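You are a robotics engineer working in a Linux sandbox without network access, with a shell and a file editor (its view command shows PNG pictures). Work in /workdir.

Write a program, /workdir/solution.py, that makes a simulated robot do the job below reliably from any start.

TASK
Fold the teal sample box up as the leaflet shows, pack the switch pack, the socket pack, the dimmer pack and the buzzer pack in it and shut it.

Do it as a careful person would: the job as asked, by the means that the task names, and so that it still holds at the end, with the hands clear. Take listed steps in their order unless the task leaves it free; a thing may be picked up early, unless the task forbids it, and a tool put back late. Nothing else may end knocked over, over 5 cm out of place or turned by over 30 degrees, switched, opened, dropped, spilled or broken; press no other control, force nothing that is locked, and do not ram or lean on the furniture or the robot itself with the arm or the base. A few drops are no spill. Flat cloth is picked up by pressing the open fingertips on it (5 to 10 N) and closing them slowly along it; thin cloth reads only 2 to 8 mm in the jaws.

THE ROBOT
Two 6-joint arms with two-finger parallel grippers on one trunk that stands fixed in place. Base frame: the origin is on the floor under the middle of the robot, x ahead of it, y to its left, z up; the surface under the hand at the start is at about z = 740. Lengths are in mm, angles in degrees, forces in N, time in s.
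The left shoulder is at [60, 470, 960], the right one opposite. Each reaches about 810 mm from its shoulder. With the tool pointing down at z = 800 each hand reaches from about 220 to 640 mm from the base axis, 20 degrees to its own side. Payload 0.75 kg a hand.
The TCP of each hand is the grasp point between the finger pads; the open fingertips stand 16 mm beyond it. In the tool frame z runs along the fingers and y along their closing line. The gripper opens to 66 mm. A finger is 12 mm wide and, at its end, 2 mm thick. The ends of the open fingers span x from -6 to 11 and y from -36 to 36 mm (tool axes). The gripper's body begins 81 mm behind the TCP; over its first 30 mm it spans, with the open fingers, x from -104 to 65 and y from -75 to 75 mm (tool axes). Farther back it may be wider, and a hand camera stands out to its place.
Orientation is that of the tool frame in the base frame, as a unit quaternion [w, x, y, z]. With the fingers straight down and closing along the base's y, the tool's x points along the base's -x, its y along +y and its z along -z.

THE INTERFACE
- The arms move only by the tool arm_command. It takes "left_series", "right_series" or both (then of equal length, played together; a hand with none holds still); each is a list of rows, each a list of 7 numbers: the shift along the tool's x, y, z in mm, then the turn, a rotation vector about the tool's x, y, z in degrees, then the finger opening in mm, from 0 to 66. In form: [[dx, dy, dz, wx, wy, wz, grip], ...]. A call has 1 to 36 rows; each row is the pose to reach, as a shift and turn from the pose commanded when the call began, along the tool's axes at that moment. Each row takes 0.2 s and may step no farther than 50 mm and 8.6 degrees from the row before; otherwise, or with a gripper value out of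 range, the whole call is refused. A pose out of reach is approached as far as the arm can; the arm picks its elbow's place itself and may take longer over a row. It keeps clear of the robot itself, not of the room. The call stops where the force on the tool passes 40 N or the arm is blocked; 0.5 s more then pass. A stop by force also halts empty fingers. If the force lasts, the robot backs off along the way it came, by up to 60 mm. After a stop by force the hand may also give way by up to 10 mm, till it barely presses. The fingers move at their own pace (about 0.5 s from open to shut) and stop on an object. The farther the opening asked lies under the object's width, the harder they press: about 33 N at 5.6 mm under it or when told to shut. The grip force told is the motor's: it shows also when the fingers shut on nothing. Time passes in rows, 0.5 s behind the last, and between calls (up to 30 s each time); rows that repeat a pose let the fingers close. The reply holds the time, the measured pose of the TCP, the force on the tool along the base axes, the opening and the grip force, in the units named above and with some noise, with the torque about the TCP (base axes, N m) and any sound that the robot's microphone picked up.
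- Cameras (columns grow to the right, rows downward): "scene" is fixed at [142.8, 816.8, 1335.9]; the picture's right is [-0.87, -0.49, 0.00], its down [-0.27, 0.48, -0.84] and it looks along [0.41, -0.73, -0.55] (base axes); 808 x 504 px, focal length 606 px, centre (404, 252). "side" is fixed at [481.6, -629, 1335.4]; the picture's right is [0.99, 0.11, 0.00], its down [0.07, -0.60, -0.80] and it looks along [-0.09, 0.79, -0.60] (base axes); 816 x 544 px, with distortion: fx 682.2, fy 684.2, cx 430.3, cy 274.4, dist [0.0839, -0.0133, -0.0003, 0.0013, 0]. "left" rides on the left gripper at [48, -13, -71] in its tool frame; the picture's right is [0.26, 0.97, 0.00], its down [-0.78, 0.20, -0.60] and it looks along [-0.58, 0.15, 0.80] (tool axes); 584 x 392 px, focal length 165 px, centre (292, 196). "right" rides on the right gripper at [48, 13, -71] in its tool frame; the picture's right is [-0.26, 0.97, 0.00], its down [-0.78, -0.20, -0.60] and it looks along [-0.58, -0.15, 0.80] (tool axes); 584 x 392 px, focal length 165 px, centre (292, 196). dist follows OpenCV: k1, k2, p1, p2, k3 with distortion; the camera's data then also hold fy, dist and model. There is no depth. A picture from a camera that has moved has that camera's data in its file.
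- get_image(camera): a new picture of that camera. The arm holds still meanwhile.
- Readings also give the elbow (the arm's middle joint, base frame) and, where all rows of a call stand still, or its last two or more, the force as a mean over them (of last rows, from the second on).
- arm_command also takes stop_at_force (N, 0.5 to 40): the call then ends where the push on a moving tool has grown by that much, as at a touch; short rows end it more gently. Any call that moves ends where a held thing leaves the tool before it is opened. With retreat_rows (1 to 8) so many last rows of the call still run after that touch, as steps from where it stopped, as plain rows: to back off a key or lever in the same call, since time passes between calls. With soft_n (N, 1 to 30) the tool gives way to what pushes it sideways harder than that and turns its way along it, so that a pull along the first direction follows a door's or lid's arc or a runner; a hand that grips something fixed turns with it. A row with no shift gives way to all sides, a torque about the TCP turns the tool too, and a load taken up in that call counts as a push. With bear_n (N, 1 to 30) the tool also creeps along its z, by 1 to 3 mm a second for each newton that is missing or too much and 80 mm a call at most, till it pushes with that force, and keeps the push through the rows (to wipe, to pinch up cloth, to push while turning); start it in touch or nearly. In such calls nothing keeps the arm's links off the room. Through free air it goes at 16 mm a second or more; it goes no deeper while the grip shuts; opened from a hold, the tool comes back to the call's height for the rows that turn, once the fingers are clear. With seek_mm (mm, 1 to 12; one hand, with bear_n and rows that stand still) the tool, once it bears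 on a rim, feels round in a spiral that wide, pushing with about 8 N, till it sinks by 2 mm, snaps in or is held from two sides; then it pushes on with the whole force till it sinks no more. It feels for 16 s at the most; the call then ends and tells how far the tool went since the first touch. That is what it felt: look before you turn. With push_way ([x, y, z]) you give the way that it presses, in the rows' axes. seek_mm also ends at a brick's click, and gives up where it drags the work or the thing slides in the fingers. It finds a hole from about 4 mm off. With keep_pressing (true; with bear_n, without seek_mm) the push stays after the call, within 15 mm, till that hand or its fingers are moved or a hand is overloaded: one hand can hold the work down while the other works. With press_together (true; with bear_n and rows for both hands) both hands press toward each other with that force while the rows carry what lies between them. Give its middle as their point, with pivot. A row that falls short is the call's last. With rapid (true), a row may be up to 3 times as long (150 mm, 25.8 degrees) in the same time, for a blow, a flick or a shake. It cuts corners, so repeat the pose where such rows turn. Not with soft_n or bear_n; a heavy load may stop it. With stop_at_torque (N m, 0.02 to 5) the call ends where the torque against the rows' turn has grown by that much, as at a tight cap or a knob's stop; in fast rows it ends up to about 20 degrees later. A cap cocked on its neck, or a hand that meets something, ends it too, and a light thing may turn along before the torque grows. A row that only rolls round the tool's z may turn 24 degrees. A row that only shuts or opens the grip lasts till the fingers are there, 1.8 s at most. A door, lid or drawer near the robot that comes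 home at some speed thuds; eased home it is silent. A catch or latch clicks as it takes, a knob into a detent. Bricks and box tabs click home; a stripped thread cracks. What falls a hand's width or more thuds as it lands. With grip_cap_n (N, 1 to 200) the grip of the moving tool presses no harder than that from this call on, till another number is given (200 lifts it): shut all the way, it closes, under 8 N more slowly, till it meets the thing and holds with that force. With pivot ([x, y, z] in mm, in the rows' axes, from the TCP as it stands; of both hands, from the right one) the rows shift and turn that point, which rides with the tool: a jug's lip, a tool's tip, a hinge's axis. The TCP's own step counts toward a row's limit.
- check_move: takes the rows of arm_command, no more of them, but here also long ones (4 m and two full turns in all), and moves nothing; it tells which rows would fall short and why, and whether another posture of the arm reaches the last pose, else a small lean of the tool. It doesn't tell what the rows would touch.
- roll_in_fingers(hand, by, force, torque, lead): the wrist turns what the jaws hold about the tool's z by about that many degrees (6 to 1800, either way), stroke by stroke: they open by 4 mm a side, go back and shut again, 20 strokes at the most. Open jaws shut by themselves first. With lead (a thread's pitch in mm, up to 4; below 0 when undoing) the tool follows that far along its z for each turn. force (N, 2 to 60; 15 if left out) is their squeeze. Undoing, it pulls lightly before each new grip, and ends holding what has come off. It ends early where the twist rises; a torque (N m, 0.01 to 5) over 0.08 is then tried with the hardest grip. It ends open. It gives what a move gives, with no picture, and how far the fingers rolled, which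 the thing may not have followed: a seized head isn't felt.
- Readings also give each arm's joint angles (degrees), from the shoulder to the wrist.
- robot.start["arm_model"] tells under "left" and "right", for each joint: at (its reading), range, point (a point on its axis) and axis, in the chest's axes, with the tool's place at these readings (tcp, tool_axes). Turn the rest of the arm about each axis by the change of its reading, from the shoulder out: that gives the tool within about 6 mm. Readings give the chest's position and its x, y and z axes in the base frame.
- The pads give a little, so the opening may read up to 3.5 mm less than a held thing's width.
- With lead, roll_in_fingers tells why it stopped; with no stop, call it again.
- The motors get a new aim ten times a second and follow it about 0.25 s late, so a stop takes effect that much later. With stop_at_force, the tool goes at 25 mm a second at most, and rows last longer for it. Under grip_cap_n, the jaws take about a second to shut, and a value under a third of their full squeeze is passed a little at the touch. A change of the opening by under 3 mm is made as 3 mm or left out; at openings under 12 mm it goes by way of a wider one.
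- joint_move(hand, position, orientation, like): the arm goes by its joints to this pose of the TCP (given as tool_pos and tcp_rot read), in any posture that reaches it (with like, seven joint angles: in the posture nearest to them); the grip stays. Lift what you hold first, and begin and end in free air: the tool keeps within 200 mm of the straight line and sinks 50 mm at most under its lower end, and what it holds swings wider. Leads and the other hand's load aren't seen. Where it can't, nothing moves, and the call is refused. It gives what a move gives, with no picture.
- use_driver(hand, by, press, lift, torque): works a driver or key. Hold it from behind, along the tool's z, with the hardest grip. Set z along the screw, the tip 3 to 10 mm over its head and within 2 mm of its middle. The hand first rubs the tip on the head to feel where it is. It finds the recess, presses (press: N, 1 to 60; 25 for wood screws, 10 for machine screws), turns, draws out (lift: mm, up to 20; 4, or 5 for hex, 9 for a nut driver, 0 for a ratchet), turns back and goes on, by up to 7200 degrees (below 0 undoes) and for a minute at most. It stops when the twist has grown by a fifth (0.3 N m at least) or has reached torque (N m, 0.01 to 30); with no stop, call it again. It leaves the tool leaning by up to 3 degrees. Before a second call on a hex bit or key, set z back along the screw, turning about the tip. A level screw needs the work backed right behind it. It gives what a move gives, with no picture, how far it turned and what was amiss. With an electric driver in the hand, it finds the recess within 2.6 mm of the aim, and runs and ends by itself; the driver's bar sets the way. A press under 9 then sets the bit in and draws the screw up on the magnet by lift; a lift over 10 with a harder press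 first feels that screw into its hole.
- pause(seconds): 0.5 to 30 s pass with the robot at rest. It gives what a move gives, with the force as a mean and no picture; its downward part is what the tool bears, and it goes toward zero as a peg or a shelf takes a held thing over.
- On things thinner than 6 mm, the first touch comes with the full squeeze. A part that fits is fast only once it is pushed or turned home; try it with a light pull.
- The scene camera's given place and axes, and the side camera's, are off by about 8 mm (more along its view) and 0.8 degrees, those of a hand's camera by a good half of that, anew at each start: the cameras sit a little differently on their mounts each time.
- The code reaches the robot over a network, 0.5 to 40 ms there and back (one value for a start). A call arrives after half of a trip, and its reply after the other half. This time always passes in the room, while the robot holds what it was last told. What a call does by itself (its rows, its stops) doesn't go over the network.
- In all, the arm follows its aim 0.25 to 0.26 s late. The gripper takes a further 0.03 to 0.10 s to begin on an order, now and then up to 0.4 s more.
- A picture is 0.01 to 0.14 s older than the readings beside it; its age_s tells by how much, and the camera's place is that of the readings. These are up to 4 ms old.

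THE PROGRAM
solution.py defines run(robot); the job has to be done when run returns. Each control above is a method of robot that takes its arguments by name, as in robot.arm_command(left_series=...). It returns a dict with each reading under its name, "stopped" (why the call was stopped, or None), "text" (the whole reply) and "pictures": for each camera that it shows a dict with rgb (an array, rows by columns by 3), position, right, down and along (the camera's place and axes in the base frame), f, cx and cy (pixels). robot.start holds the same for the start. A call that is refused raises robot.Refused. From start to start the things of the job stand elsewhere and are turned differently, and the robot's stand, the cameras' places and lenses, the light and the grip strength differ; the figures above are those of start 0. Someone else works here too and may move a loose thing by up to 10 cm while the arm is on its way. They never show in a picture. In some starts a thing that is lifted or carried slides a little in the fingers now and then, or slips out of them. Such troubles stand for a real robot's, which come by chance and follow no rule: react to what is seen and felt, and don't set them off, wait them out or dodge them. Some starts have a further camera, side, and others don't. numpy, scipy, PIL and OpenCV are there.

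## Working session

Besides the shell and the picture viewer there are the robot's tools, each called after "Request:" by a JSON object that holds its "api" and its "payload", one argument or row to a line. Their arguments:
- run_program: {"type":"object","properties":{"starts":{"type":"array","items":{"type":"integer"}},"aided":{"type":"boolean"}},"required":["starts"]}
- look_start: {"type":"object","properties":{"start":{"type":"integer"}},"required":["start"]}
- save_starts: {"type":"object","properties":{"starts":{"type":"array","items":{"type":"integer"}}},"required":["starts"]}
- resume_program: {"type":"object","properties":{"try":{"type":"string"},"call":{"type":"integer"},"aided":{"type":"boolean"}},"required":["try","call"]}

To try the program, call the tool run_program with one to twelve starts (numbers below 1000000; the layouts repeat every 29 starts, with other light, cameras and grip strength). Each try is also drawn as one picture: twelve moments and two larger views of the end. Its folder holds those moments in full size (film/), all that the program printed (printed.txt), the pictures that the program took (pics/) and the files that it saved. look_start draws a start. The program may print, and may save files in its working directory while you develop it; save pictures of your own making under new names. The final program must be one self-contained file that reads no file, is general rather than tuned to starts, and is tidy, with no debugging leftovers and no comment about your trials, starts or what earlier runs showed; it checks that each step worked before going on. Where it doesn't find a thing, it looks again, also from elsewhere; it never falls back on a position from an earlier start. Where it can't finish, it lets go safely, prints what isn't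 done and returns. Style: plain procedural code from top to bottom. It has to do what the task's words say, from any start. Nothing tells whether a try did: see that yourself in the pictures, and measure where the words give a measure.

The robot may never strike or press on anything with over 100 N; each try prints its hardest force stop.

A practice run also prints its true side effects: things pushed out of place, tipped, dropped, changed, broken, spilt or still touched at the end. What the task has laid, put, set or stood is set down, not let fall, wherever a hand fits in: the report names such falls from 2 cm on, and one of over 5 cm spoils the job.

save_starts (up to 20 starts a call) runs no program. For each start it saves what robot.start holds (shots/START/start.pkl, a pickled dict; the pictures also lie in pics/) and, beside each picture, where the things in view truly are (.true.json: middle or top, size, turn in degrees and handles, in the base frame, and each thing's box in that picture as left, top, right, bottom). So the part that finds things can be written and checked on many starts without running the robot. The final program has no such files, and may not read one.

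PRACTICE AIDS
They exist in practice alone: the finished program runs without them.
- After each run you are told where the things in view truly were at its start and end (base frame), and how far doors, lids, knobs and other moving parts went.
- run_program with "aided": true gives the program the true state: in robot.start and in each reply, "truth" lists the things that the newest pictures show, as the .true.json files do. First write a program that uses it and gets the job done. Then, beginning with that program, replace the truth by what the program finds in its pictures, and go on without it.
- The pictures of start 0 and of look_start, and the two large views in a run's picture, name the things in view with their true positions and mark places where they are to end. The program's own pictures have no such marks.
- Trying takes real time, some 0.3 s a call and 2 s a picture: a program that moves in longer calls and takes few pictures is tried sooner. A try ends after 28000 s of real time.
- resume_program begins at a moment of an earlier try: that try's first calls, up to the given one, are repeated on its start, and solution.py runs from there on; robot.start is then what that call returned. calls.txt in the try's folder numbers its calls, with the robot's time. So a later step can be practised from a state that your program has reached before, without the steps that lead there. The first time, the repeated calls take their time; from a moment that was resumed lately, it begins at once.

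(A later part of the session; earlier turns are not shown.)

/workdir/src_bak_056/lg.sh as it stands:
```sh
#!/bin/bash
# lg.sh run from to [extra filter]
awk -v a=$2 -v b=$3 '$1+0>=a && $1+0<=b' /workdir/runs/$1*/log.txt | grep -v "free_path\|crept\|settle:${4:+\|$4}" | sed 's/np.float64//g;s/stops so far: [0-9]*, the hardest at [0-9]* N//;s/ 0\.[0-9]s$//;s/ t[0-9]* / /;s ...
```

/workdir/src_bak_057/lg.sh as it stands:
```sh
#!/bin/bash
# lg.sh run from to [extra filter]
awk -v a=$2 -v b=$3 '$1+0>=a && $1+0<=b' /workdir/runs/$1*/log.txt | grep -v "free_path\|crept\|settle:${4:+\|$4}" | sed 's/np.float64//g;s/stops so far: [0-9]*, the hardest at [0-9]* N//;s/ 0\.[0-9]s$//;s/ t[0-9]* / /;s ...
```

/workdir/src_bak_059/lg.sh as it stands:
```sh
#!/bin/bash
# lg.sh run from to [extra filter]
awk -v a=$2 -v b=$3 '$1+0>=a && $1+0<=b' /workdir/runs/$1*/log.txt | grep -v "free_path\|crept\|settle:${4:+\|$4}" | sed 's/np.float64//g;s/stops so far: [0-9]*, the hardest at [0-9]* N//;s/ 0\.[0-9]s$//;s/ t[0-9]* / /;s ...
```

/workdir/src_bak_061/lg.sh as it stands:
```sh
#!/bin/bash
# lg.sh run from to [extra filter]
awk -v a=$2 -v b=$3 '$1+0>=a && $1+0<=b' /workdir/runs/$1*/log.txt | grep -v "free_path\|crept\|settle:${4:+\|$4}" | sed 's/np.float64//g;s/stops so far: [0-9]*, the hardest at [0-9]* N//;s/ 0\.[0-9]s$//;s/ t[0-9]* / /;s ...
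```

```bash
cd /workdir/src; sed -n 1,207p g_skill.py; sed -n 495,542p g_skill.py; cat h_main.py
```

```text
# ---------------------------------------------------------------- making room

def on_box(pose):
    return placed_pose(pose, S["box"])


def come_to(hand, pose):
    """Bring a hand to a pose over the box and look. False if the box has been moved meanwhile."""
    spot, goal, now = S["box"], on_box(pose), wanted(hand)
    if norm(goal[0] - now[0]) > 50 or norm(log_rot(goal[1] @ now[1].T)) > 25:
        travel(hand, goal)
        see_box(hand)
        if apart(spot, S["box"]) < 20 and norm(wanted(hand)[0] - goal[0]) > 20:
            travel(hand, on_box(pose))
    return apart(spot, S["box"]) < 20


def pinch(hand, pose, thickest, force):
    """Come down with open jaws and shut them on card. Whether they hold some."""
    go(hand, [on_box(pose)], grip_cap_n=force)
    settle(hand, 1.5)
    go(hand, [on_box(shifted(pose, 0, 0))], hold=4, touching=True)
    return 0.8 < width(hand) < thickest


def take(name, hand, grip):
    """Look at a pack from close by and grip it. False if it does not lie as planned or is not gripped."""
    spot, stance, low = S["packs"][name], stance_of(name), grip_height(name)
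    spare = 9 if is_inside(spot) else 12
    rest(OTHER[hand])
    travel(hand, placed_pose(pack_pose(grip, low + 62), spot))
    direct = look_for_pack(name, hand)
    seen = S["packs"][name] = np.r_[S["packs"][name][:2], spot[2] + wrap(2 * (S["packs"][name][2] - spot[2])) / 2]
    if norm((seen - spot)[:2]) > (20 if direct else 8) or abs(seen[2] - spot[2]) > 20 or (
            stance_of(name)[0] is not stance[0] or stance_of(name)[1] != stance[1]):
        return False
    if not direct:
        travel(hand, placed_pose(pack_pose(grip, low + 62), seen))
    go(hand, [placed_pose(pack_pose(grip, low + height, spare), seen) for height in (40, 26)], grip_cap_n=12)
    settle(hand)
    go(hand, [placed_pose(pack_pose(grip, low, spare), seen)])
    reached = norm(tip_of(measured(hand)) - tip_of(wanted(hand))) < 6
    if reached:
        seen = S["packs"][name] = seen + (grip[0] - squared(grip)[0]) * EZ
        grip = squared(grip)
        go(hand, [placed_pose(pack_pose(grip, low, -15), seen)], hold=4, touching=True)
    if reached and holds_pack(hand, grip):
        return True
    go(hand, [placed_pose(pack_pose(grip, low + height, spare), seen) for height in (0, 0, 0, 62)])
    return False


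def holds_pack(hand, grip):
    return abs(width(hand) - pack_width(squared(grip))) < 5


def move_pack(hand, grip, spot, height):
    """Bring a gripped pack over a spot, through free air. False if it slips out of the fingers."""
    for _ in range(2):
        if not holds_pack(hand, grip) or travel(hand, placed_pose(pack_pose(grip, height, -15), spot), carrying=True):
            break
    return holds_pack(hand, grip)


def set_down(hand, grip, spot, height):
    """Lower a gripped pack and let it go. False, with the pack raised again, if it meets something on the way."""
    pose = placed_pose(pack_pose(grip, height, -15), spot)
    go(hand, [shifted(pose, 7 * EZ)], carrying=True, touching=True)
    if holds_pack(hand, grip) and measured(hand)[0][2] > pose[0][2] + 17:
        go(hand, [shifted(pose, 66 * EZ)], carrying=True)
        return False
    go(hand, [pose], push=-3 * EZ, step=4, carrying=True)
    if not holds_pack(hand, grip):
        return False
    go(hand, [placed_pose(pack_pose(grip, height, 8), spot)], hold=2, touching=True)
    go(hand, [placed_pose(pack_pose(grip, height + up, 8), spot) for up in (25, 68)])
    return True


def carry(name, hand, grip, goal):
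    """Take a pack to a spot on the table or in the box, and see where it is then. Whether it was set down there."""
    if not take(name, hand, grip):
        return False
    (size, floor), low, tipped, into = stance_of(name), grip_height(name), is_tipped(name), is_inside(goal)
    grip, landing, start, place = squared(grip), squared(grip, tipped), S["packs"].pop(name), on_floor(goal)
    height = (low - floor + 12) * cos(52) if landing != grip else low - floor + CARD * into
    p, R, _ = pack_pose(grip, low - floor)
    S[hand]["cargo"] = (grid((-.5, 0, .5), (-.5, 0, .5), (0, 1)) * size - p) @ R
    go(hand, [placed_pose(pack_pose(grip, low + (62 if is_inside(start) else 14), -15), start)], carrying=True)
    done = move_pack(hand, landing, goal, height + (66 if into else 14))
    if done and into:
        spot = S["box"]
        glance_at_box(hand)
        goal, done = np.r_[placed(place * [1, 1, 0], S["box"])[:2], place[2] + S["box"][2]], apart(spot, S["box"]) < 25
        if done:
            go(hand, [placed_pose(pack_pose(landing, height + 54, -15), goal)], carrying=True)
            settle(hand, 1.5)
    done = done and set_down(hand, landing, goal, height)
    returned = not done and move_pack(hand, grip, start, low + 66) and set_down(hand, grip, start, low)
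    S[hand]["cargo"] = np.zeros((0, 3))
    S["packs"][name] = np.array(goal) if done else start if returned else np.r_[tip_of(measured(hand))[:2], 0]
    if not (done or returned):
        go(hand, [shifted(wanted(hand), max(TABLE + 105 - tip_of(wanted(hand))[2], 1) * EZ, 66)])
    if done and not (into or tipped or floor > CARD):
        S["stance"].pop(name, None)
    else:
        S["stance"][name] = STANCES[0]
        look_for_pack(name, hand)
    return done


def put_aside(name, avoided):
    """Move a pack out of the way of these points."""
    for _ in range(6):
        spots = free_spots(name, avoided)
        price = norm((spots - S["packs"][name])[:, :2]) / 40 + (260 - norm((spots - S["box"])[:, :2])).clip(0, 99) / 10
        move = best_carry(name, spots, grips_for(name), price)
        if move is None:
            break
        if carry(name, *move):
            return
    raise GiveUp(f"the {name} is in the way and cannot be moved")


def slide_box(struck, legs):
    """Slide the box by a wall along these legs, after clearing the packs from its way."""
    let_up()
    for name in struck:
        put_aside(name, placed_at_each(card_points(S["angles"])[::2], np.concatenate(legs)[::2]).reshape(-1, 3))
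    for leg in legs:
        hand, way = wall_grip(leg)
        rest(OTHER[hand])
        if not come_to(hand, wall_pose(way, 36, 65)):
            return
        go(hand, [on_box(wall_pose(way, 36, 50))])
        if pinch(hand, wall_pose(way, 36), 12, 25):
            go(hand, [placed_pose(wall_pose(way), spot) for spot in leg[1:]], step=16, turn=4.5, touching=True)
            tip, R, _ = measured(hand)
            yaw = log_rot(R @ wall_pose(way)[1].T)[2]
            S["box"] = np.r_[(tip - rot(2, yaw) @ wall_pose(way)[0])[:2], yaw]
        go(hand, [on_box(wall_pose(way, 30, height)) for height in (0, 0, 0, 45, 75)])
        see_box(hand)


def make_room(steps, needed=1):
    """Slide the box, if it has a wall to be taken by, till the first so many of these steps have room."""
    for least in (ROOMY - 3, ENOUGH, ENOUGH, ENOUGH):
        if roomy_steps(steps[:needed], S["box"], least)[0] == needed:
            return
        route = max(S["angles"][name] for name in SIDES) > 65 and not S["angles"]["floor"] > 10 and better_spot(steps)
        if not route or apart(route[1][-1][-1], S["box"]) < 8:
            return
        slide_box(*route)


def plan_for(step):
    """The hand, its way and the other hand's way for a step. Packs that are in the way are put aside."""
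    if S["plan"] is None or S["plan"][0] != step or apart(S["plan"][1], S["box"]) > 20:
        make_room(WORK[WORK.index(step):WORK.index("roll") + 1] or WORK[WORK.index(step):])
        for _ in range(4):
            way = best_way(step, S["box"], S["packs"])
            tight = way or best_way(step, S["box"], (), 0)
            if tight is None:
                raise GiveUp(f"no hand reaches the box for the {step}")
            balls = stroke_balls(step, *tight[2:])
            gaps = {name: (pack_distance(balls, name) - RADII[:balls.shape[1]]).min() for name in S["packs"]}
            if way or min(gaps.values(), default=0) >= 0:
                break
            let_up()
            put_aside(min(gaps, key=gaps.get), balls.reshape(-1, 3))
        S["plan"] = step, S["box"], tight[2:]
    hand, way, helper = S["plan"][2]
    if S["holding"] != (OTHER[hand], helper):
        let_up()
    if helper is None:
        rest(OTHER[hand])
    return hand, way, helper


def hold_down(hand, way, pose_at, force):
    """Let a hand press the box on the table; pose_at gives its pose at a height. False if the box has been moved."""
    if S["holding"] != (hand, way):
        if not come_to(hand, pose_at(75)):
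            return False
        go(hand, [on_box(pose_at(60)), on_box(pose_at(5))])
        settle(hand, 1.5)
    if not np.any(S[hand]["load"]):
        go(hand, [on_box(pose_at(1))], push=-force * EZ)
    S["holding"] = hand, way
    return True


def make_way(hand, helper_pose):
    """Send the working hand away if it is where the helping hand has to go."""
    if not is_holding(OTHER[hand]):
        poses = stacked([on_box(helper_pose), on_box(shifted(helper_pose, 75 * EZ))])
        if ball_gap(arm_balls(OTHER[hand], *poses), arm_balls(hand, *wanted(hand))) < 15:
            rest(hand)


# ---------------------------------------------------------------- folding

# For each lever-folded panel: how far a stroke goes, the rest angle wanted and the least one.
LEVERED = {"left side": (136, 81, 72), "right side": (136, 81, 72), "inner wall": (112, 50, 42),
           "left wing": (172, 94, 90), "right wing": (172, 94, 90), "flap": (110, 56, 50)}




# ---------------------------------------------------------------- packing and shutting

def next_move(name):
    """The (hand, grip, goal) that takes a pack into the box, or else to a spot from where that can be done."""
    places = free_places()
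    if not len(places):
        raise GiveUp(f"the box has no room left for the {name}")
    reach = {hand: grip_scores(hand, BOX_GRIPS, places, name) > 0 for hand in HANDS}
    move = not is_tipped(name) and best_carry(name, places, BOX_GRIPS, 4 * sum(reach[hand].any(1) for hand in HANDS))
    if move:
        return move
    spots = free_spots(name)
    onward = np.max([np.where(reach[hand].any(0), grip_scores(hand, BOX_GRIPS, spots, name), -99).max(1)
                     for hand in HANDS], 0)
    good = (onward > 14) | is_tipped(name) | is_inside(S["packs"][name])
    return best_carry(name, spots[good], grips_for(name), -onward[good].clip(0))


def open_the_way(name):
    """Give a hand room to take a pack, and slide the box to where that hand reaches into it."""
    for hand in HANDS:
        if pick_scores(hand, grips_for(name), name).max() > 0:
            make_room(["pack by the " + hand])
            return
    spot = S["packs"][name]
    for other in [other for other in S["packs"] if other != name and norm((S["packs"][other] - spot)[:2]) < 130][:1]:
        put_aside(other, placed(grid((-60, 60), (-60, 60), [15]), spot))


def pack_in(name):
    """Put a pack in the box, and see that it lies flat in its place. One that has fallen is taken up again."""
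    if not S["packed"]:
        make_room(["pack", "lid"], 2)
    for attempt in range(12):
        move = next_move(name)
        done = move and carry(name, *move)
        spot, (size, floor) = S["packs"][name], stance_of(name)
        in_place = done and size is PACK and norm((spot - move[2])[:2]) < 9
        if is_inside(spot) and floor + size[2] < 46 and (in_place or not move or attempt > 6):
            S["packed"][name] = on_floor(S["packs"].pop(name))
            return
        if not move:
            open_the_way(name)
    raise GiveUp(f"the {name} cannot be brought into the box")


# ---------------------------------------------------------------- the job

WORK = [*SIDES, *EARS, "inner wall", "roll", "tip up", *LID_PARTS, "tip down", "press", "pack", "lid"]
STEPS = [("find the things", look_round, ()), ("fold the sides up", fold_sides, ()),
         *((f"turn the {name} in", fold_ear, (name,)) for name in EARS),
         ("roll the front wall over", roll_front, ()), ("fold the back wall up", fold_back_wall, ()),
         ("fold the lid's wings and flap", fold_lid_parts, ()),
         *((f"put the {name} in", pack_in, (name,)) for name in PACK_COLOURS), ("shut the lid", shut_lid, ())]


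def hands_clear():
    """Open each hand where it is, lift it and take it out of the way."""
    S["holding"] = None
    for hand in HANDS:
        p, R, opening = measured(hand)
        if tip_of((p, R, opening))[2] < TABLE + 100:
            go(hand, [(p + height * EZ, R, min(opening + 12, 66)) for height in (1, 1, 1, 80)])
    for hand in HANDS:
        rest(hand)


def run(robot):
    S["robot"] = robot
    todo = list(STEPS)
    try:
        while todo:
            _, action, arguments = todo[0]
            action(*arguments)
            todo.pop(0)
    except (GiveUp, robot.Refused) as reason:
        print(f"Stopped: {reason}. Not done: " + "; ".join(step[0] for step in todo) + ".")
    try:
        hands_clear()
    except (GiveUp, robot.Refused) as reason:
        print(f"The hands stay above the table: {reason}.")
```

```bash
cd /workdir/src; cat lgl.sh; cat z_dev.py; W=200 bash lgl.sh 063_start23 672 690 'zzzz'
```

```text
#!/bin/bash
# lgl.sh run from to [filter] : log without pack truth and repeated failed tracks
W=400 bash lg.sh $1 $2 $3 "track [a-z]* None${4:+\|$4}" | sed 's/[a-z]\{3\}:[0-9]* -*[0-9]* [0-9]* y[-0-9]* *t*[0-9]* *//g;' | awk '{if($2=="track"){if($1==p)next;p=$1} print}' | cut -c1-${W:-130}


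# ======== dev hooks
import sys,pickle,time,traceback
D=dict(n=0,last={},t0=time.process_time(),obs=[])
SHORT={'left side':'LS','right side':'RS','left front ear':'LF','right front ear':'RF','left back ear':'LB','right back ear':'RB','front wall':'FW','wall top':'WT','inner wall':'IW','back wall':'BW','lid':'LID','left wing':'LW','right wing':'RW','flap':'FL'}
LOG=open('log.txt','w',buffering=1)
def f0(v): return ' '.join(f'{x:.0f}' for x in v)
def f1(v): return ' '.join(f'{x:.1f}' for x in v)
def tangles():
    T={t['name'].replace('teal sample box','').strip().replace('lid wing','wing').replace('lid flap','flap'):t for t in (D.get('truth') or [])}
    return T,{n:T[n]['now'] for n in SHORT if n in T and 'now' in T[n]}
def tline():
    T,A=tangles();out=[]
    if '' in T:
        b=T[''];k=f"{f0(b['centre'][:2])} y{b['yaw']:.0f} z{b['centre'][2]-740:.0f} t{b['tilt']}"
        if k!=D['last'].get('b'): D['last']['b']=k;out.append(k)
    for n,a in A.items():
        if abs(a-D['last'].get(n,0))>=1: D['last'][n]=a;out.append(f'{SHORT[n]}={a:.0f}')
    for n in PACK_COLOURS:
        if n in T:
            k=f"{f0(T[n]['centre'])} y{T[n]['yaw']:.0f} t{T[n]['tilt']}"
            if k!=D['last'].get(n): D['last'][n]=k;out.append(n[:3]+':'+k)
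    return ' '.join(out)
def log(*a): print(f"{D['n']} t{S.get('reply',{}).get('time_s',0):.0f}",*a,file=LOG)
class Proxy:
    def __init__(s,r): s.r=r;s.start=r.start;s.Refused=r.Refused;D['truth']=r.start.get('truth')
    def __getattr__(s,k):
        def f(**a):
            D['c']=D.get('c',0)+1
            if D['c']>CALLS: raise KeyError('call limit')
            r=getattr(s.r,k)(**a);D['n']+=1;D['truth']=r.get('truth') or D.get('truth');return r
        return f
_go=go
def go(hand,poses,*a,**k):
    ok=_go(hand,poses,*a,**k);fr=sys._getframe(1);r=S['reply'];m=measured(hand)
    log(f"{fr.f_code.co_name}:{fr.f_lineno}",hand[0],'+['+f0(unplaced(tip_of(m,1),S['box']))+'] -['+f0(unplaced(tip_of(m,-1),S['box']))+']',f"e{norm(tip_of(m)-tip_of(wanted(hand))):.1f} w{m[2]:.1f} F{norm(np.array(r[hand+'_ft_force'])):.0f} |",tline(),*[l[:90] for l in r['text'].split('\n') if l and not re.match(r'(left|right)_|time_s|chest|stop|force stops|.*joints allow',l)],'' if ok else 'STOP '+str(r['stopped'])[:80])
    return ok
_track=track_box
def track_box(view,spot,unsure):
    f=_track(view,spot,unsure);A=tangles()[1]
    D['obs'].append(dict(n=D['n'],view={k:view[k] for k in('camera','rgb','dist','at','f','centre','axes','clear')},spot=spot,unsure=unsure,angles=dict(S['angles']),true=A,tb=tangles()[0].get('')))
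    log(' track',view['camera'],f and f"d[{f1(f['spot']-S['box'])}] at {f1(f['spot'])} n{f['count']} s{f['share']:.2f} "+' '.join(f"{SHORT[n]}={f['angles'][n]:.0f}/{A.get(n,-1):.0f}"+(f"~{f['spread'][(9+NAMES.index(n),)*2]**.5:.1f}" if n in unsure else '') for n in SHORT if n in unsure or abs(f['angles'][n]-A.get(n,f['angles'][n]))>4))
    return f
_look=look
def look(c):
    p=c in HANDS and measured(c)[0];v=_look(c)
    if c in HANDS and norm(measured(c)[0]-p)>.5: log(' crept',f1(measured(c)[0]-p))
    return v
def logged(name,show=lambda r:r):
    fn=globals()[name]
    def w(*a,**k):
        t=time.process_time();r=fn(*a,**k);log(' '+name,*[x for x in a if isinstance(x,str)],show(r),f'{time.process_time()-t:.1f}s');return r
    globals()[name]=w
np.set_printoptions(precision=1,suppress=True,linewidth=200)
logged('plan_for');logged('better_spot',lambda r:r and (r[0],[l[-1] for l in r[1]]));logged('best_carry');logged('free_path',lambda r:(len(r[0]),round(r[1],1)))
logged('arm_errors',lambda r:(round(r.cost),np.abs(r.fun).max().round(1),r.x[24:],r.x[:6],r.x[12:18]));logged('fit_blank',lambda f:f and (int(f['count']),round(f['share'],2)));logged('survey',lambda r:(S['packs'],S['leaflet'],S['edge']))
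_lfp=look_for_pack
def look_for_pack(name,hand=None):
    r=_lfp(name,hand);t=tangles()[0].get(name);sz,fl=stance_of(name)
    log(' found',name[:3],r,f0(S['packs'][name]),f"h{sz[2]:.0f}+{fl:.0f}",t and f"true {f0(t['centre'])} y{t['yaw']:.0f} t{t['tilt']}",*(['in',f0(on_floor(S['packs'][name]))] if is_inside(S['packs'][name]) else []));return r
def mark(i): pickle.dump((D['n'],{k:v for k,v in S.items() if k not in('robot','rooms','reply')}|{'reply':{k:v for k,v in S['reply'].items() if k!='pictures'},'rooms':{}}),open(f'state_{i}.pkl','wb'))
def marking(name):
    fn=globals()[name]
    def w(*a,**k):
        D[name]=D.get(name,0)+1;mark(name+str(D[name]));return fn(*a,**k)
    globals()[name]=w
for _n in ('lift_front','roll_over','squeeze_shut','seat_tabs','swing_lid','press_lid'): marking(_n)
def marked(i,text,action):
    def w(*a):
        if i: mark(i)
        log('STEP',i,text);action(*a)
        print(f"{i}:{D['n']}/{S['reply'].get('time_s',0):.0f}s",end=' ')
    return w
STEPS=[(t,marked(i,t,f),a) for i,(t,f,a) in enumerate(STEPS)]
_run=run
def run(robot):
    global STEPS
    STEPS=STEPS[FIRST:LAST+1]
    if STATE:
        D['n'],s=min((pickle.loads(bytes.fromhex(x)) for x in STATE),key=lambda x:sum(norm(np.subtract(x[1]['reply'][h+'_tool_pos'],robot.start[h+'_tool_pos'])) for h in HANDS));S.update({'stance':{},'packed':{}},**s);[S[h].setdefault('push',None) for h in HANDS]
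    if 'experiment' in globals(): STEPS=[('experiment',experiment,())]
    try: _run(Proxy(robot))
    except Exception as e: log(traceback.format_exc());print('CRASH',repr(e)[:100],[(f.name,f.lineno) for f in traceback.extract_tb(e.__traceback__)[-3:]])
    print(f"cpu {time.process_time()-D['t0']:.0f}",' '.join(f'{SHORT[n]}={a:.0f}' for n,a in tangles()[1].items()))
    for o in D['obs']: o['view']['rgb']=cv2.imencode('.png',o['view']['rgb'])[1];o['view']['clear']=cv2.imencode('.png',o['view']['clear'])[1]
    pickle.dump(D['obs'],open('obs.pkl','wb'))
673 travel:1416 l +[160 -41 75] -[165 25 75] e2.0 w65.9 F33
674 found dim True 529 4 68 h30+0 true 532 7 755 y-112 t0
675 take:1703 l +[163 -40 40] -[168 26 40] e2.3 w65.9 F19
679 take:1705 l +[160 -39 16] -[166 26 16] e3.2 w65.9 F21
680 take:1710 l +[167 -35 22] -[172 18 21] e5.2 w52.9 F13 | 
681 carry:1753 l +[163 -33 29] -[168 20 29] e0.0 w52.9 F7 | STOP stopped in row 1 (left hand): the force on the tool passed its limit at 40 N (th
682 travel:1416 l +[160 -26 38] -[161 26 37] e0.0 w52.9 F32 | STOP stopped in row 3 (left hand): the force on the tool passed its limit at 40 N (th
683 travel:1416 l +[160 -21 46] -[157 32 43] e0.0 w52.9 F13 | STOP stopped in row 3 (left hand): the force on the tool passed its limit at 40 N (th
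684 track left d[-1.8 -1.4 -1.3] at 374.2 56.6 -18.7 n43 s0.69 LB=81/86 WT=84/89 IW=95/90
685 carry:1760 l +[63 34 70] -[10 34 70] e3.3 w52.9 F32 | 307 70 y-27 z11 t44 
689 set_down:1732 l +[61 36 22] -[8 36 22] e0.4 w52.9 F8 | 443 158 y-118 z-655 t89 
690 set_down:1736 l +[61 36 22] -[8 36 21] e6.4 w52.9 F21 | 
```

```bash
cd /workdir/src; sed -n 1,66p e_plan.py; sed -n 258,412p e_plan.py
```

```text
# ---------------------------------------------------------------- choosing hands, grips and places

ROOMY, ENOUGH = 9, 3  # the room wanted when a place is chosen, and that needed to go ahead
SIDES = ["left side", "right side"]
EARS = ["left front ear", "right front ear", "left back ear", "right back ear"]
FRONT = ["front wall", "wall top", "inner wall"]
ROLLED = {**dict(zip(FRONT, (89.6, 84, 95))), **dict.fromkeys(SIDES, 89), **dict.fromkeys(EARS[:2], 89.6)}
SHUT = {"back wall": 88.5, "lid": 90, "flap": 88, **dict.fromkeys(EARS[2:], 89)}
LID_PARTS = ["left wing", "right wing", "flap"]
BOX_SPOTS = grid(range(320, 501, 15), range(-40, 301, 20), range(-30, 61, 15))
REST = {hand: (np.array([300.0, 340 * SIDE[hand], 990]), DOWN, 66) for hand in HANDS}
PACK_SPOTS = grid(range(270, 671, 25), range(-380, 421, 25), range(0, 360, 30))
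BOX_GRIPS = pack_grips((0, 180), (0, 10, -10, 18, -18))
STRADDLES = list(itertools.product((1, -1), (0, 22, -22, 44, -44), (0, 10, -10, 20, -20)))
TABLE_GRIPS = (pack_grips((0, 90, 180, 270), (0, 15, -15, 30, -30, 42, -42))
               + pack_grips((0, 72, 90, 108, 180, 252, 270, 288), (50, -50)))


def leaflet_distance(points):
    """The distance from the leaflet, whose face leans back."""
    if S["leaflet"] is None:
        return np.full(points.shape[:-1], 999.0)
    width, length, lean = LEAFLET
    own = unplaced(points, S["leaflet"]) @ rot(1, lean)
    return np.max([-own[..., 0], own[..., 0] - 200, np.abs(own[..., 1]) - width / 2, own[..., 2] - length], 0)


def stance_of(name):
    return S["stance"].get(name, (PACK, 0))


def is_tipped(name):
    return stance_of(name)[0] is not PACK


def pack_distance(points, name):
    size, floor = stance_of(name)
    return cuboid_distance(unplaced(points, S["packs"][name]), (floor + size[2] / 2) * EZ, size / 2)


def room(hand, p, R, opening, packs):
    """How much room a hand has at poses, toward its joints' limits, the trunk, the table, the leaflet and packs."""
    q, stretch, _ = inverse(hand, p, R)
    balls = arm_balls(hand, p, R, opening)
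    gap = np.hypot(np.maximum(balls[..., 0] - CHEST[0], 0), np.maximum(balls[..., 2] - CHEST[1], 0))
    gap = np.minimum(gap, leaflet_distance(balls))
    gap[..., 8:] = np.minimum(gap[..., 8:], balls[..., 8:, 2] - TABLE + 8)
    for name in packs:
        gap = np.minimum(gap, pack_distance(balls, name) + ENOUGH)
    joints = 2 * np.minimum(q - JOINT_LOW, JOINT_HIGH - q).min(-1)
    return np.min([(gap - RADII).min(-1), 603 - stretch, stretch - 230, joints, 2 * q[..., 4] - 6], 0), q


def balls_as_read(hand, p, R, opening):
    """The balls of an arm where the robot reads it to be: these are what it keeps apart by itself."""
    return arm_balls(hand, *forward(hand, inverse(hand, p, R)[0] - S[hand]["offset"]), opening)


def stroke_room(hand, poses, spot, packs):
    """The least room along each of many strokes, given in the frame of a thing at spot or else of the base."""
    space, q = room(hand, *(poses if spot is None else placed_pose(poses, spot)), packs)
    return np.where((np.abs(np.diff(q, axis=-2)) > 170).any((-1, -2)), -99, space.min(-1))


def strokes(ways, poses_of, cost_of=lambda way: 0):
    ways = list(ways)
                           for _, options, chosen in parts if chosen])


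def card_now():
    return placed(card_points(S["angles"]), S["box"])


def on_floor(spot):
    """A spot of the base frame in the box frame."""
    return np.r_[unplaced(placed([0, 0, 0], spot), S["box"])[:2], spot[2] - S["box"][2]]


def is_inside(spot):
    return (np.abs(on_floor(spot)[:2]) < [82, 64]).all()


def finger_points(p, R, opening):
    """Points on the outer faces of the fingers' ends, for any array of poses."""
    up, edge, side = grid((0, 10, 20, 32), (-1, 0, 1), (1, -1)).T
    points = TIP + np.c_[edge * (5 + 0.3 * up), side * (2 + 0.22 * up), -up]
    points = points + np.asarray(opening)[..., None, None] / 2 * side[:, None] * EY
    return p[..., None, :] + points @ np.swapaxes(R, -1, -2)


def room_inside(points):
    """How far sets of points of the base frame keep from the box's walls and from the packs that are packed."""
    points = unplaced(points, S["box"])
    x, y, z = np.moveaxis(points, -1, 0)
    gap = np.maximum(np.minimum(82 - np.abs(x), 62 - np.abs(y - 1.5)), z - 53)
    for spot in S["packed"].values():
        gap = np.minimum(gap, cuboid_distance(unplaced(points + TABLE * EZ, spot), (CARD + 15) * EZ, PACK / 2))
    return gap.min(-1)


def grip_height(name):
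    """How much higher than one on the table a pack is gripped; in the box the fingers take only its top."""
    size, floor = stance_of(name)
    return floor + size[2] - PACK[2] + 6 * is_inside(S["packs"][name])


def grip_poses(grips, spots, height=0, spare=12):
    """The poses of all these grips on a pack at each of these spots."""
    p, R, opening = stacked(pack_pose(grip, height, spare) for grip in grips)
    p = placed_at_each(p, spots)
    return p, rot(2, spots[:, 2])[:, None] @ R, np.broadcast_to(opening, p.shape[:2])


def grip_scores(hand, grips, spots, name, height=0):
    """For each spot of a pack and each grip: how good it is for this hand; below zero where it has no room."""
    p, R, opening = grip_poses(grips, spots, height)
    others = [other for other in S["packs"] if other != name]
    space = np.minimum(*(room(hand, p + up * EZ, R, opening, others)[0] for up in (0, 70)))
    open_ones, fingers = space >= 0, [0, 1, 2, 4, 5, 6] if len(spots) and is_inside(spots[0]) else []
    for up in (0, 70):
        balls = arm_balls(hand, p[open_ones] + up * EZ, R[open_ones], opening[open_ones])
        gaps = cKDTree(card_now()).query(balls, distance_upper_bound=55)[0] - RADII + ENOUGH
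        space[open_ones] = np.minimum(space[open_ones], np.delete(gaps, fingers, -1).min(-1))
    return np.where(space >= 0, 10 + np.minimum(space, 15) - np.abs(np.array(grips)[:, 1]) / 5, -99)


def pick_scores(hand, grips, name):
    """The same for a pack where it is; in the box, the fingers have to fit in beside it."""
    spots, height = S["packs"][name][None], grip_height(name)
    scores = grip_scores(hand, grips, spots, name, height)[0]
    if is_inside(spots[0]):
        space = room_inside(finger_points(*grip_poses(grips, spots, height, 9)))[0]
        return np.where(space > 0.3, scores + 2 * np.minimum(space, 6), -99)
    return scores


def grips_for(name):
    """The grips that may take a pack to a spot on the table; for a tipped one those that lay it down, if any fits."""
    if not is_tipped(name):
        return TABLE_GRIPS
    grips = pack_grips((0, 90, 180, 270), (1, -1, 12, -12, 25, -25), stance_of(name)[0])
    laying = [grip for grip in grips if grip[2] > PACK[2]]
    return laying if any(pick_scores(hand, laying, name).max() > 0 for hand in HANDS) else grips


def best_carry(name, goals, grips, price=0):
    """The best (hand, grip, goal) to take a pack to one of these spots, or None."""
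    found = []
    for hand in HANDS if len(goals) else ():
        here = pick_scores(hand, grips, name)
        usable = [grip for grip, score in zip(grips, here) if score > 0]
        if usable:
            landing = [squared(grip, is_tipped(name)) for grip in usable]
            there = grip_scores(hand, landing, goals, name)
            start, end = (inverse(hand, *grip_poses(ways, spots)[:2])[0][..., 5]
                          for ways, spots in ((usable, S["packs"][name][None]), (landing, goals)))
            score = here[here > 0] + there - np.abs(end - start) / 40 - np.reshape(price, (-1, 1))
            i, j = np.unravel_index(np.where(there > 0, score, -np.inf).argmax(), score.shape)
            if there[i, j] > 0:
                found.append((score[i, j], hand, usable[j], goals[i]))
    return max(found, key=lambda f: f[0])[1:] if found else None


def free_places():
    """The spots in the box, at or near the packs' places, that have room for a pack and the fingers."""
    shifts, free = grid(range(-8, 9, 2), range(-6, 11, 2), [0]), []
    for place in PACK_PLACES:
        spots = np.c_[placed(place + shifts, S["box"])[:, :2], np.full(len(shifts), S["box"][2])]
        body = placed_at_each(grid(*[np.linspace(-.5, .5, 5)] * 2, [.7]) * PACK, spots)
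        fingers = finger_points(*grip_poses(BOX_GRIPS[:1], spots, CARD, 3))[:, 0]
        gap = np.minimum(room_inside(body), 3 * room_inside(fingers))
        best = (np.minimum(gap, 7) - 0.4 * norm(shifts) - 99 * (gap < 1.5)).argmax()
        free += [spots[best] + turn * EZ for turn in (0, 180) if gap[best] >= 1.5]
    return np.array(free)


def free_spots(name, avoided=np.zeros((0, 3))):
    """The spots on the table where a pack can be put down, clear of all things and of these points."""
    middles = PACK_SPOTS[::12] * [1, 1, 0] + (TABLE + 15) * EZ
    across, along, _ = unplaced(middles, S["edge"]).T
    free = (across > 45) & (across < 380) & (along > S["table's span"][0]) & (along < S["table's span"][1])
    free &= (gaps_between(middles, np.r_[card_now(), avoided]).min(1) > 62) & (leaflet_distance(middles) > 70)
    for other, spot in S["packs"].items():
        free &= (other == name) | (norm(middles[:, :2] - spot[:2]) > 88)
    return PACK_SPOTS[np.repeat(free, 12)]


def path_room(hand, q, opening):
    """The least gap to all things and to the other arm at each of these postures."""
    p, R = forward(hand, q)
    opening, cargo = np.broadcast_to(opening, len(q)), S[hand]["cargo"]
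    balls = np.concatenate([arm_balls(hand, p, R, opening), p[:, None] + cargo @ np.swapaxes(R, 1, 2)], 1)
    points, other = balls.reshape(-1, 3), arm_balls(OTHER[hand], *wanted(OTHER[hand]))
    gap = np.min([gaps_between(points, card_now()).min(1) - 3, (gaps_between(points, other) - RADII).min(1) + 4,
                  points[:, 2] - TABLE, *(pack_distance(points, name) for name in S["packs"])], 0)
    gap = gap.reshape(balls.shape[:2]) - np.r_[RADII, np.full(len(cargo), 3)]
    other = balls_as_read(OTHER[hand], *wanted(OTHER[hand]))
    guard = (gaps_between(balls_as_read(hand, p, R, opening).reshape(-1, 3), other) - RADII).min(1).reshape(len(q), -1)
    return np.min([gap.min(1), (guard - RADII).min(1) + 6, room(hand, p, R, opening, ())[0]], 0)


def free_path(hand, goal):
    """The poses of a way by the joints to the goal, and by how much it keeps clear; it may be tight at its ends."""
    start, found = wanted(hand), []
    rises = [(0, 0), np.maximum((goal[0][2] - start[0][2]) * np.array([1, -1]), 0), (35, 35), (75, 75), (130, 130)]
    for rise, vias in itertools.product(rises, ([], [REST[hand]])):
        stops = [start, shifted(start, rise[0] * EZ), *vias, shifted(goal, rise[1] * EZ), goal]
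        q = inverse(hand, *stacked(stops)[:2])[0].clip(JOINT_LOW, JOINT_HIGH)
        counts = np.ceil((np.abs(np.diff(q, axis=0)) / [4, 4, 4, 7, 7, 7]).max(1)).astype(int)
        q = np.concatenate([q[:1]] + [np.linspace(a, b, n + 1)[1:] for a, b, n in zip(q, q[1:], counts)])
        fine = np.concatenate([np.linspace(q[:-1], q[1:], 4)[:3].swapaxes(0, 1).reshape(-1, 6), q[-1:]])
        opening = np.where(np.arange(len(q)) < len(q) - 3, min(start[2], goal[2]), goal[2])
        space, p = path_room(hand, fine, np.repeat(opening, 3)[2:]), forward(hand, fine)[0]
        needed = np.minimum(10, np.minimum(*(space[k] - 2 + 0.1 * norm(p - p[k]) for k in (0, -1))))
        margin = min((space - needed).min(), 0)
        found.append((margin - len(q) / 50, margin, list(zip(*forward(hand, q), opening))[1:] or [goal]))
        if margin == 0 and not vias:
            break
    return max(found, key=lambda f: f[0])[:0:-1]
```

```bash
cd /workdir/src; cat lg.sh; grep -n "^6[6-9][0-9] " ../runs/063_start23/log.txt | cut -c1-420 | sed -n 1,60p; grep -n "^68[0-5]" ../runs/063_start23/calls.txt | cut -c1-400
```

```text
#!/bin/bash
# lg.sh run from to [extra filter]
awk -v a=$2 -v b=$3 '$1+0>=a && $1+0<=b' /workdir/runs/$1/log.txt | grep -v "free_path\|crept\|settle:${4:+\|$4}" | sed 's/np.float64//g;s/stops so far: [0-9]*, the hardest at [0-9]* N//;s/ 0\.[0-9]s$//;s/ t[0-9]* / /;s/  */ /g;s/ | *$//' | cut -c1-${W:-150}
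867:660 t999 take:1705 l +[3 -24 23] -[66 -23 24] e2.9 w62.9 F7 |  
868:661 t1001 take:1710 l +[9 -23 20] -[61 -23 20] e1.1 w52.9 F13 | soc:404 25 758 y-17 t0 
869:662 t1002 carry:1753 l +[9 -22 78] -[62 -22 77] e5.5 w52.9 F9 | soc:405 26 815 y-17 t0 
870:662 t1002  free_path left (9, 0) 0.0s
871:663 t1005 travel:1416 l +[-62 33 89] -[-9 33 89] e2.5 w52.9 F21 | soc:352 98 827 y-17 t0 
872:664 t1005  crept -0.8 -0.7 0.0
873:664 t1005  track left d[2.8 3.3 -0.3] at 376.1 58.0 -17.4 n58 s0.83 LB=81/86 WT=84/89 IW=95/90
874:665 t1006 carry:1760 l +[-62 34 80] -[-10 34 80] e5.5 w52.9 F5 | soc:355 103 818 y-18 t0 
875:666 t1006 settle:334 l +[-61 35 76] -[-8 35 76] e1.5 w52.9 F17 | soc:357 103 814 y-17 t0 
876:667 t1007 set_down:1732 l +[-59 31 29] -[-6 32 30] e3.7 w52.9 F7 | soc:358 100 767 y-17 t1 
877:668 t1008 set_down:1736 l +[-63 33 20] -[-10 34 20] e2.2 w52.9 F10 | soc:355 103 758 y-17 t0 
878:669 t1010 set_down:1739 l +[-66 32 18] -[-4 33 18] e3.3 w61.8 F5 |  
879:670 t1011 set_down:1740 l +[-68 34 85] -[-6 35 85] e4.2 w61.8 F9 | 378 58 y-17 z1 t0 
880:671 t1011  crept -0.8 -0.5 0.2
881:671 t1011  found soc True 352 103 162 h30+3 true 355 103 758 y-17 t0 in -37 36 179
882:671 t1011 STEP 11 put the dimmer pack in
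883:671 t1011  best_carry dimmer pack ('left', (0, 18, np.float64(54.0)), array([419.2,  80.1, 162.6])) 0.0s
884:671 t1011  free_path left (40, 0) 0.0s
885:673 t1020 travel:1416 l +[160 -41 75] -[165 25 75] e2.0 w65.9 F33 |  
886:674 t1020  crept -0.0 -1.5 0.0
887:674 t1020  found dim True 529 4 68 h30+0 true 532 7 755 y-112 t0
888:675 t1021 take:1703 l +[163 -40 40] -[168 26 40] e2.3 w65.9 F19 |  
889:676 t1022 settle:334 l +[162 -39 39] -[168 27 39] e1.1 w65.9 F12 |  
890:677 t1023 settle:334 l +[160 -39 35] -[166 27 35] e3.0 w65.9 F9 |  
891:678 t1024 settle:334 l +[163 -41 44] -[169 25 44] e6.8 w65.9 F32 |  
892:679 t1025 take:1705 l +[160 -39 16] -[166 26 16] e3.2 w65.9 F21 |  
893:680 t1027 take:1710 l +[167 -35 22] -[172 18 21] e5.2 w52.9 F13 | dim:531 5 755 y-114 t0 
894:681 t1028 carry:1753 l +[163 -33 29] -[168 20 29] e0.0 w52.9 F7 | dim:528 8 763 y-114 t1 STOP stopped in row 1 (left hand): the force on the tool passed its limit at 40 N (th
895:681 t1028  free_path left (44, 0) 0.3s
896:682 t1029 travel:1416 l +[160 -26 38] -[161 26 37] e0.0 w52.9 F32 | dim:525 14 771 y-109 t2 STOP stopped in row 3 (left hand): the force on the tool passed its limit at 40 N (th
897:682 t1029  free_path left (44, 0) 0.4s
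898:683 t1031 travel:1416 l +[160 -21 46] -[157 32 43] e0.0 w52.9 F13 | dim:524 19 778 y-105 t3 STOP stopped in row 3 (left hand): the force on the tool passed its limit at 40 N (th
899:684 t1031  crept 0.1 -1.6 -0.0
900:684 t1031  track left d[-1.8 -1.4 -1.3] at 374.2 56.6 -18.7 n43 s0.69 LB=81/86 WT=84/89 IW=95/90
901:685 t1035 carry:1760 l +[63 34 70] -[10 34 70] e3.3 w52.9 F32 | 307 70 y-27 z11 t44 swi:258 66 726 y152 t44 soc:277 117 745 y-27 t44 dim:419 70 803 y-20 t1 
902:686 t1035 settle:334 l +[62 35 70] -[9 35 70] e2.3 w52.9 F26 | 447 147 y62 z-650 t93 swi:364 257 15 y-132 t180 soc:522 245 15 y176 t180 dim:419 72 804 y-19 t1 heard: thud, thud 
903:687 t1036 settle:334 l +[63 37 70] -[10 37 70] e2.3 w52.9 F27 | 442 157 y-118 z-655 t88 soc:525 245 15 y177 t180 dim:421 74 803 y-20 t1 
904:688 t1037 settle:334 l +[61 35 70] -[8 35 70] e1.7 w52.9 F27 | 443 158 y-118 z-654 t90 dim:418 72 804 y-20 t1 
905:689 t1038 set_down:1732 l +[61 36 22] -[8 36 22] e0.4 w52.9 F8 | 443 158 y-118 z-655 t89 dim:419 74 755 y-20 t1 
906:690 t1039 set_down:1736 l +[61 36 22] -[8 36 21] e6.4 w52.9 F21 | dim:419 74 755 y-20 t0 
907:691 t1040 set_down:1739 l +[63 38 9] -[1 38 10] e6.1 w61.8 F2 |  
908:692 t1041 set_down:1740 l +[67 37 80] -[5 37 81] e2.9 w61.8 F10 |  
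909:693 t1041  crept 1.0 -1.0 0.1
910:693 t1041  found dim True 415 72 -20 h30+3 true 419 74 755 y-20 t0 in 34 28 -1
911:693 t1041  best_carry dimmer pack ('left', (180, 0, np.float64(54.0)), array([417.8,  77.7, -18.7])) 0.0s
912:693 t1041  free_path left (4, 0) 0.0s
913:694 t1043 travel:1416 l +[68 28 84] -[2 29 84] e2.2 w65.9 F28 |  
914:695 t1043  crept 0.7 -0.7 0.2
915:695 t1043  found dim True 415 73 -20 h30+3 true 419 74 755 y-20 t0 in 33 28 -1
916:696 t1044 take:1703 l +[65 27 49] -[2 28 49] e1.8 w62.9 F8 |  
917:697 t1045 settle:334 l +[65 27 47] -[2 29 47] e0.4 w62.9 F10 |  
918:698 t1046 take:1705 l +[64 27 20] -[1 29 20] e1.1 w62.9 F7 |  
919:699 t1048 take:1710 l +[59 27 20] -[6 29 20] e1.6 w52.9 F19 | dim:417 74 755 y-20 t0 
680:680 1026.7 s arm_command
681:681 1027.9 s arm_command
682:682 1029.3 s arm_command
683:683 1030.8 s arm_command
684:684 1030.8 s get_image
685:685 1034.6 s arm_command
```

```bash
cd /workdir/runs; grep -h "STOP" 06[23]_start*/log.txt | sed 's/^[0-9]* t[0-9]* //' | awk '{f=$1; sub(/:[0-9]*/,"",f); s=$0; sub(/.*STOP/,"",s); gsub(/row [0-9]+/,"row",s); gsub(/[0-9]+ N/,"N",s); print f, substr(s,1,70)}' | sort | uniq -c | sort -rn | head -40; echo; grep -H "STOP" 06[23]_start*/log.txt | grep "travel\|carry\|set_down\|take" | sed 's/[a-z]\{3\}:[0-9]* -*[0-9]* [0-9]* y[-0-9]* *t*[0-9]* *//g' | cut -c1-170
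```

```text
     27 lever  stopped in row (left hand): the force on the tool passed its limit at
     22 lever  None
      9 travel  None
      6 seat_tabs  None
      4 press_top  None
      2 travel  stopped in row (left hand): the force on the tool passed its limit at
      2 lift_front  stopped in row (right hand): the force on the tool passed its limit a
      2 lift_front  None
      2 fold_ear  stopped in row (right hand): the force on the tool passed its limit a
      1 settle  None
      1 press_top  stopped in row (left hand): the force on the tool passed its limit at
      1 pinch  stopped in row (left hand): the force on the tool passed its limit at
      1 hands_clear  None
      1 fold_ear  None
      1 carry  stopped in row (left hand): the force on the tool passed its limit at

062_start11/log.txt:138 t226 lever:1875 l +[69 0 4] -[115 1 39] e0.0 w58.2 F18 |  left hand out of reach, approached as far as the arm can: row 2 (row 2: the arm can't ta
062_start11/log.txt:157 t250 lever:1875 l +[68 2 4] -[113 2 39] e0.0 w57.0 F19 |  left hand out of reach, approached as far as the arm can: row 1 (row 1: the arm can't ta
062_start11/log.txt:425 t713 travel:1398 l +[-46 -40 87] -[-46 -40 87] e0.0 w0.0 F10 |  left hand out of reach, approached as far as the arm can: row 4 (row 4: the arm wo
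062_start11/log.txt:427 t715 travel:1398 l +[-49 -50 112] -[-49 -50 112] e0.0 w0.0 F6 |  left hand out of reach, approached as far as the arm can: row 1 (row 1: the arm w
062_start11/log.txt:441 t728 travel:1398 l +[-59 -62 62] -[-59 -62 62] e0.0 w0.0 F9 |  left hand out of reach, approached as far as the arm can: row 1 (row 1: the arm wou
062_start11/log.txt:442 t730 travel:1402 l +[-96 -65 54] -[-33 -66 69] e0.0 w65.0 F7 | 342 87 y-16 z2 t0 WT=60 IW=110 left hand out of reach, approached as far as the arm
062_start11/log.txt:443 t730 travel:1398 l +[-96 -65 54] -[-33 -66 69] e0.0 w65.0 F7 |  left hand out of reach, approached as far as the arm can: row 1 (row 1: the arm wo
062_start11/log.txt:444 t731 travel:1402 l +[-96 -65 54] -[-33 -66 70] e0.0 w65.0 F8 |  left hand out of reach, approached as far as the arm can: row 1 (row 1: the arm wo
062_start11/log.txt:445 t732 travel:1398 l +[-96 -65 55] -[-33 -66 70] e0.0 w64.6 F7 |  left hand out of reach, approached as far as the arm can: row 1 (row 1: the arm wo
062_start11/log.txt:446 t732 travel:1402 l +[-96 -65 55] -[-33 -66 70] e0.0 w64.6 F7 | 342 88 y-16 z2 t0 left hand out of reach, approached as far as the arm can: row 1 (
062_start26/log.txt:156 t262 lever:1875 l +[91 26 31] -[59 26 5] e0.0 w42.1 F14 | RS=98 left hand out of reach, approached as far as the arm can: row 2 (row 2: the arm ca
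062_start26/log.txt:195 t316 lever:1875 l +[67 25 33] -[26 26 4] e0.0 w50.2 F11 | 449 220 y-13 z1 t0 RS=120 RF=-6 RB=-6 left hand out of reach, approached as far as the a
063_start11/log.txt:483 t794 lever:1911 l +[83 196 29] -[42 197 4] e0.0 w48.6 F23 | RW=98 left hand out of reach, approached as far as the arm can: row 2 (row 2: the arm 
063_start23/log.txt:681 t1028 carry:1753 l +[163 -33 29] -[168 20 29] e0.0 w52.9 F7 | STOP stopped in row 1 (left hand): the force on the tool passed its limit at 40 N (t
063_start23/log.txt:682 t1029 travel:1416 l +[160 -26 38] -[161 26 37] e0.0 w52.9 F32 | STOP stopped in row 3 (left hand): the force on the tool passed its limit at 40 N 
063_start23/log.txt:683 t1031 travel:1416 l +[160 -21 46] -[157 32 43] e0.0 w52.9 F13 | STOP stopped in row 3 (left hand): the force on the tool passed its limit at 40 N 
063_start4/log.txt:411 t671 travel:1416 l +[86 -47 181] -[86 -47 181] e0.0 w0.0 F6 |  left hand out of reach, approached as far as the arm can: row 1 (row 1: the arm is s
063_start4/log.txt:567 t910 lever:1911 l +[63 198 21] -[31 197 3] e0.0 w37.1 F20 | RW=135 left hand out of reach, approached as far as the arm can: row 8 (row 8: the arm 
```

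```bash
cd /workdir/src; sed -n 1,28p a_base.py; sed -n 122,212p a_base.py; sed -n 226,249p c_model.py
```

```text
"""Fold the teal sample box, pack the four packs in it and shut it.

Lengths are in mm, angles in degrees and forces in N. The box frame has its origin on the table under the middle of
the box's floor, y toward the lid and z up. A pose is (position, rotation, finger opening) of a tool.
"""
import functools
import itertools
import re

import cv2
import numpy as np
from scipy.ndimage import map_coordinates
from scipy.optimize import least_squares
from scipy.spatial import cKDTree
from scipy.spatial.transform import Rotation

S = {}  # all that is known about the robot and the scene, filled in by run()


class GiveUp(Exception):
    """The job cannot go on; the text says why."""


# ---------------------------------------------------------------- geometry

EX, EY, EZ = np.eye(3)
TABLE = 740.0


HANDS = ("left", "right")
OTHER = {"left": "right", "right": "left"}
SIDE = {"left": 1, "right": -1}
SHOULDER = {hand: np.array([60.0, 470 * SIDE[hand], 960]) for hand in HANDS}
UPPER, CRANK, FORE, WRIST = 300.0, 59.55, 300.0, 199.7
JOINT_LOW = np.array([-175, -104, 2, -175, -105, -175.0])
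JOINT_HIGH = np.array([175, 70, 178, 175, 126, 175.0])
TIP = np.array([3.8, 0, 16])  # the middle of the fingertips' edge in the tool frame
DOWN = np.diag([-1.0, 1, -1])
# Balls (x, y, z, radius) that cover one finger and the gripper's body with its cameras, in the tool frame.
FINGER = np.array([[3, 2, 8, 7], [1, 7, -12, 13], [0, 13, -34, 20], [0, 17, -58, 26]], float)
BODY = np.array([[0, y, -90, 23] for y in (-60, -30, 0, 30, 60)] + [
    [50, 0, -84, 24], [-90, 0, -120, 34], [-55, 0, -125, 27], [-10, 0, -120, 33], [0, 0, -160, 37], [0, 0, -200, 35]])
RADII = np.r_[FINGER[:, 3], FINGER[:, 3], BODY[:, 3], [31] * 5]
CHEST = (200, 835)  # front and top of the trunk's plate


def forward(hand, q):
    """The tool's position and rotation for any array of joint angles."""
    s, q = SIDE[hand], np.moveaxis(q, -1, 0)
    R = rot(2, -s * q[0]) @ rot(1, q[1])
    p = SHOULDER[hand] + R @ [CRANK, 0, UPPER]
    R = R @ rot(1, q[2] - 90)
    p = p + FORE * R[..., 0]
    R = R @ rot(0, -s * q[3]) @ rot(1, q[4]) @ rot(0, -s * q[5])
    return p + WRIST * R[..., 0], R @ rot(1, 90)


def inverse(hand, p, R):
    """Joint angles for any array of tool poses, the wrist's distance from the shoulder, and the elbow's place."""
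    s = SIDE[hand]
    d = p - WRIST * R[..., 2] - SHOULDER[hand]
    azimuth, out, stretch = atan(d[..., 1], d[..., 0]), norm(d[..., :2]), norm(d)
    upper = np.hypot(UPPER, CRANK)
    spread = np.arccos(np.clip((upper ** 2 + stretch ** 2 - FORE ** 2) / (2 * upper * stretch), -1, 1))
    rise = atan(d[..., 2], out) + np.degrees(spread)
    lift = 90 - rise - atan(CRANK, UPPER)
    dip = -atan(d[..., 2] - upper * sin(rise), out - upper * cos(rise))
    M = np.swapaxes(rot(2, azimuth) @ rot(1, dip), -1, -2) @ R @ rot(1, -90)
    q = np.stack([-s * azimuth, lift, dip - lift + 90, -s * atan(M[..., 1, 0], -M[..., 2, 0]),
                  np.degrees(np.arccos(np.clip(M[..., 0, 0], -1, 1))), -s * atan(M[..., 0, 1], M[..., 0, 2])], -1)
    elbow = SHOULDER[hand] + upper * np.stack([cos(rise) * cos(azimuth), cos(rise) * sin(azimuth), sin(rise)], -1)
    return q, stretch, elbow


def jacobian(hand, q, at=np.zeros(3)):
    p, R = forward(hand, q)
    p1, R1 = forward(hand, q + 0.01 * np.eye(6))
    return np.c_[p1 + R1 @ at - p - R @ at, log_rot(R1 @ R.T)].T / 0.01


def hand_balls(p, R, opening):
    """The middles of the balls that cover a hand, for any array of poses."""
    finger = FINGER[:, :3] + np.asarray(opening)[..., None, None] / 2 * EY
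    body = np.broadcast_to(BODY[:, :3], finger.shape[:-2] + (len(BODY), 3))
    return p[..., None, :] + np.concatenate([finger, finger * [1, -1, 1], body], -2) @ np.swapaxes(R, -1, -2)


def arm_balls(hand, p, R, opening):
    """The same with the forearm."""
    wrist, elbow = (p - WRIST * R[..., 2])[..., None, :], inverse(hand, p, R)[2][..., None, :]
    return np.concatenate([hand_balls(p, R, opening), wrist + (elbow - wrist) * np.c_[[.15, .3, .5, .75, 1]]], -2)


def ball_gap(a, b):
    """The least gap between two hands, each given as balls at one or more poses."""
    ra, rb = (np.resize(RADII[:x.shape[-2]], x.size // 3) for x in (a, b))
    return (gaps_between(a.reshape(-1, 3), b.reshape(-1, 3)) - ra[:, None] - rb).min()


def stacked(poses):
    return tuple(np.array(x, float) for x in zip(*poses))


def aim(point, z, y, opening, finger=0, squeeze=0):
    """The pose with tool axes z and y that has the middle between the fingertips, or finger +1 or -1, at point."""
    R = frame(z, np.asarray(y, float))
    return point - R @ (TIP + finger * opening / 2 * EY), R, max(opening - squeeze, 0)


def on_corner(pose):
    """The same with the lower corner of the fingertips at that point."""
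    across = pose[1][:, 0]
    return shifted(pose, across * np.clip(across[2] * 30, -5, 5))


def shifted(pose, by, opening=None):
    return pose[0] + by, pose[1], pose[2] if opening is None else opening


    R = rot(2, azimuth) @ rot(1, 45) @ DOWN
    return aim(np.array([0, y, z]), R[:, 2], roll * R[:, 1], 24 * (azimuth == -90))


def pack_grips(turns, leans, size=PACK):
    """The grips (turn, lean, width) on a pack that stands with this size."""
    return [(turn, lean, size[round(turn / 90) % 2]) for turn in turns for lean in leans]


def squared(way, tipped=False):
    """The grip on a pack once the jaws have turned it square; a tipped pack is leant over till it would lie down."""
    return 90 * round(way[0] / 90), way[1] - 52 * np.sign(way[1]) * (tipped and way[2] > PACK[2]), way[2]


def pack_width(way):
    return way[2] + abs(way[0] - squared(way)[0]) * 0.6


def pack_pose(way, height=0, spare=12):
    """A grip on a pack, in the pack's frame; turn 0 and 180 take it by its length."""
    turn, lean, _ = way
    R = rot(2, turn + 90) @ rot(1, lean) @ DOWN
    point = (height + 12) * EZ + 8 * sin(lean) * (rot(2, turn + 90) @ -EX)
    return aim(point, R[:, 2], R[:, 1], pack_width(way) + spare)
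```

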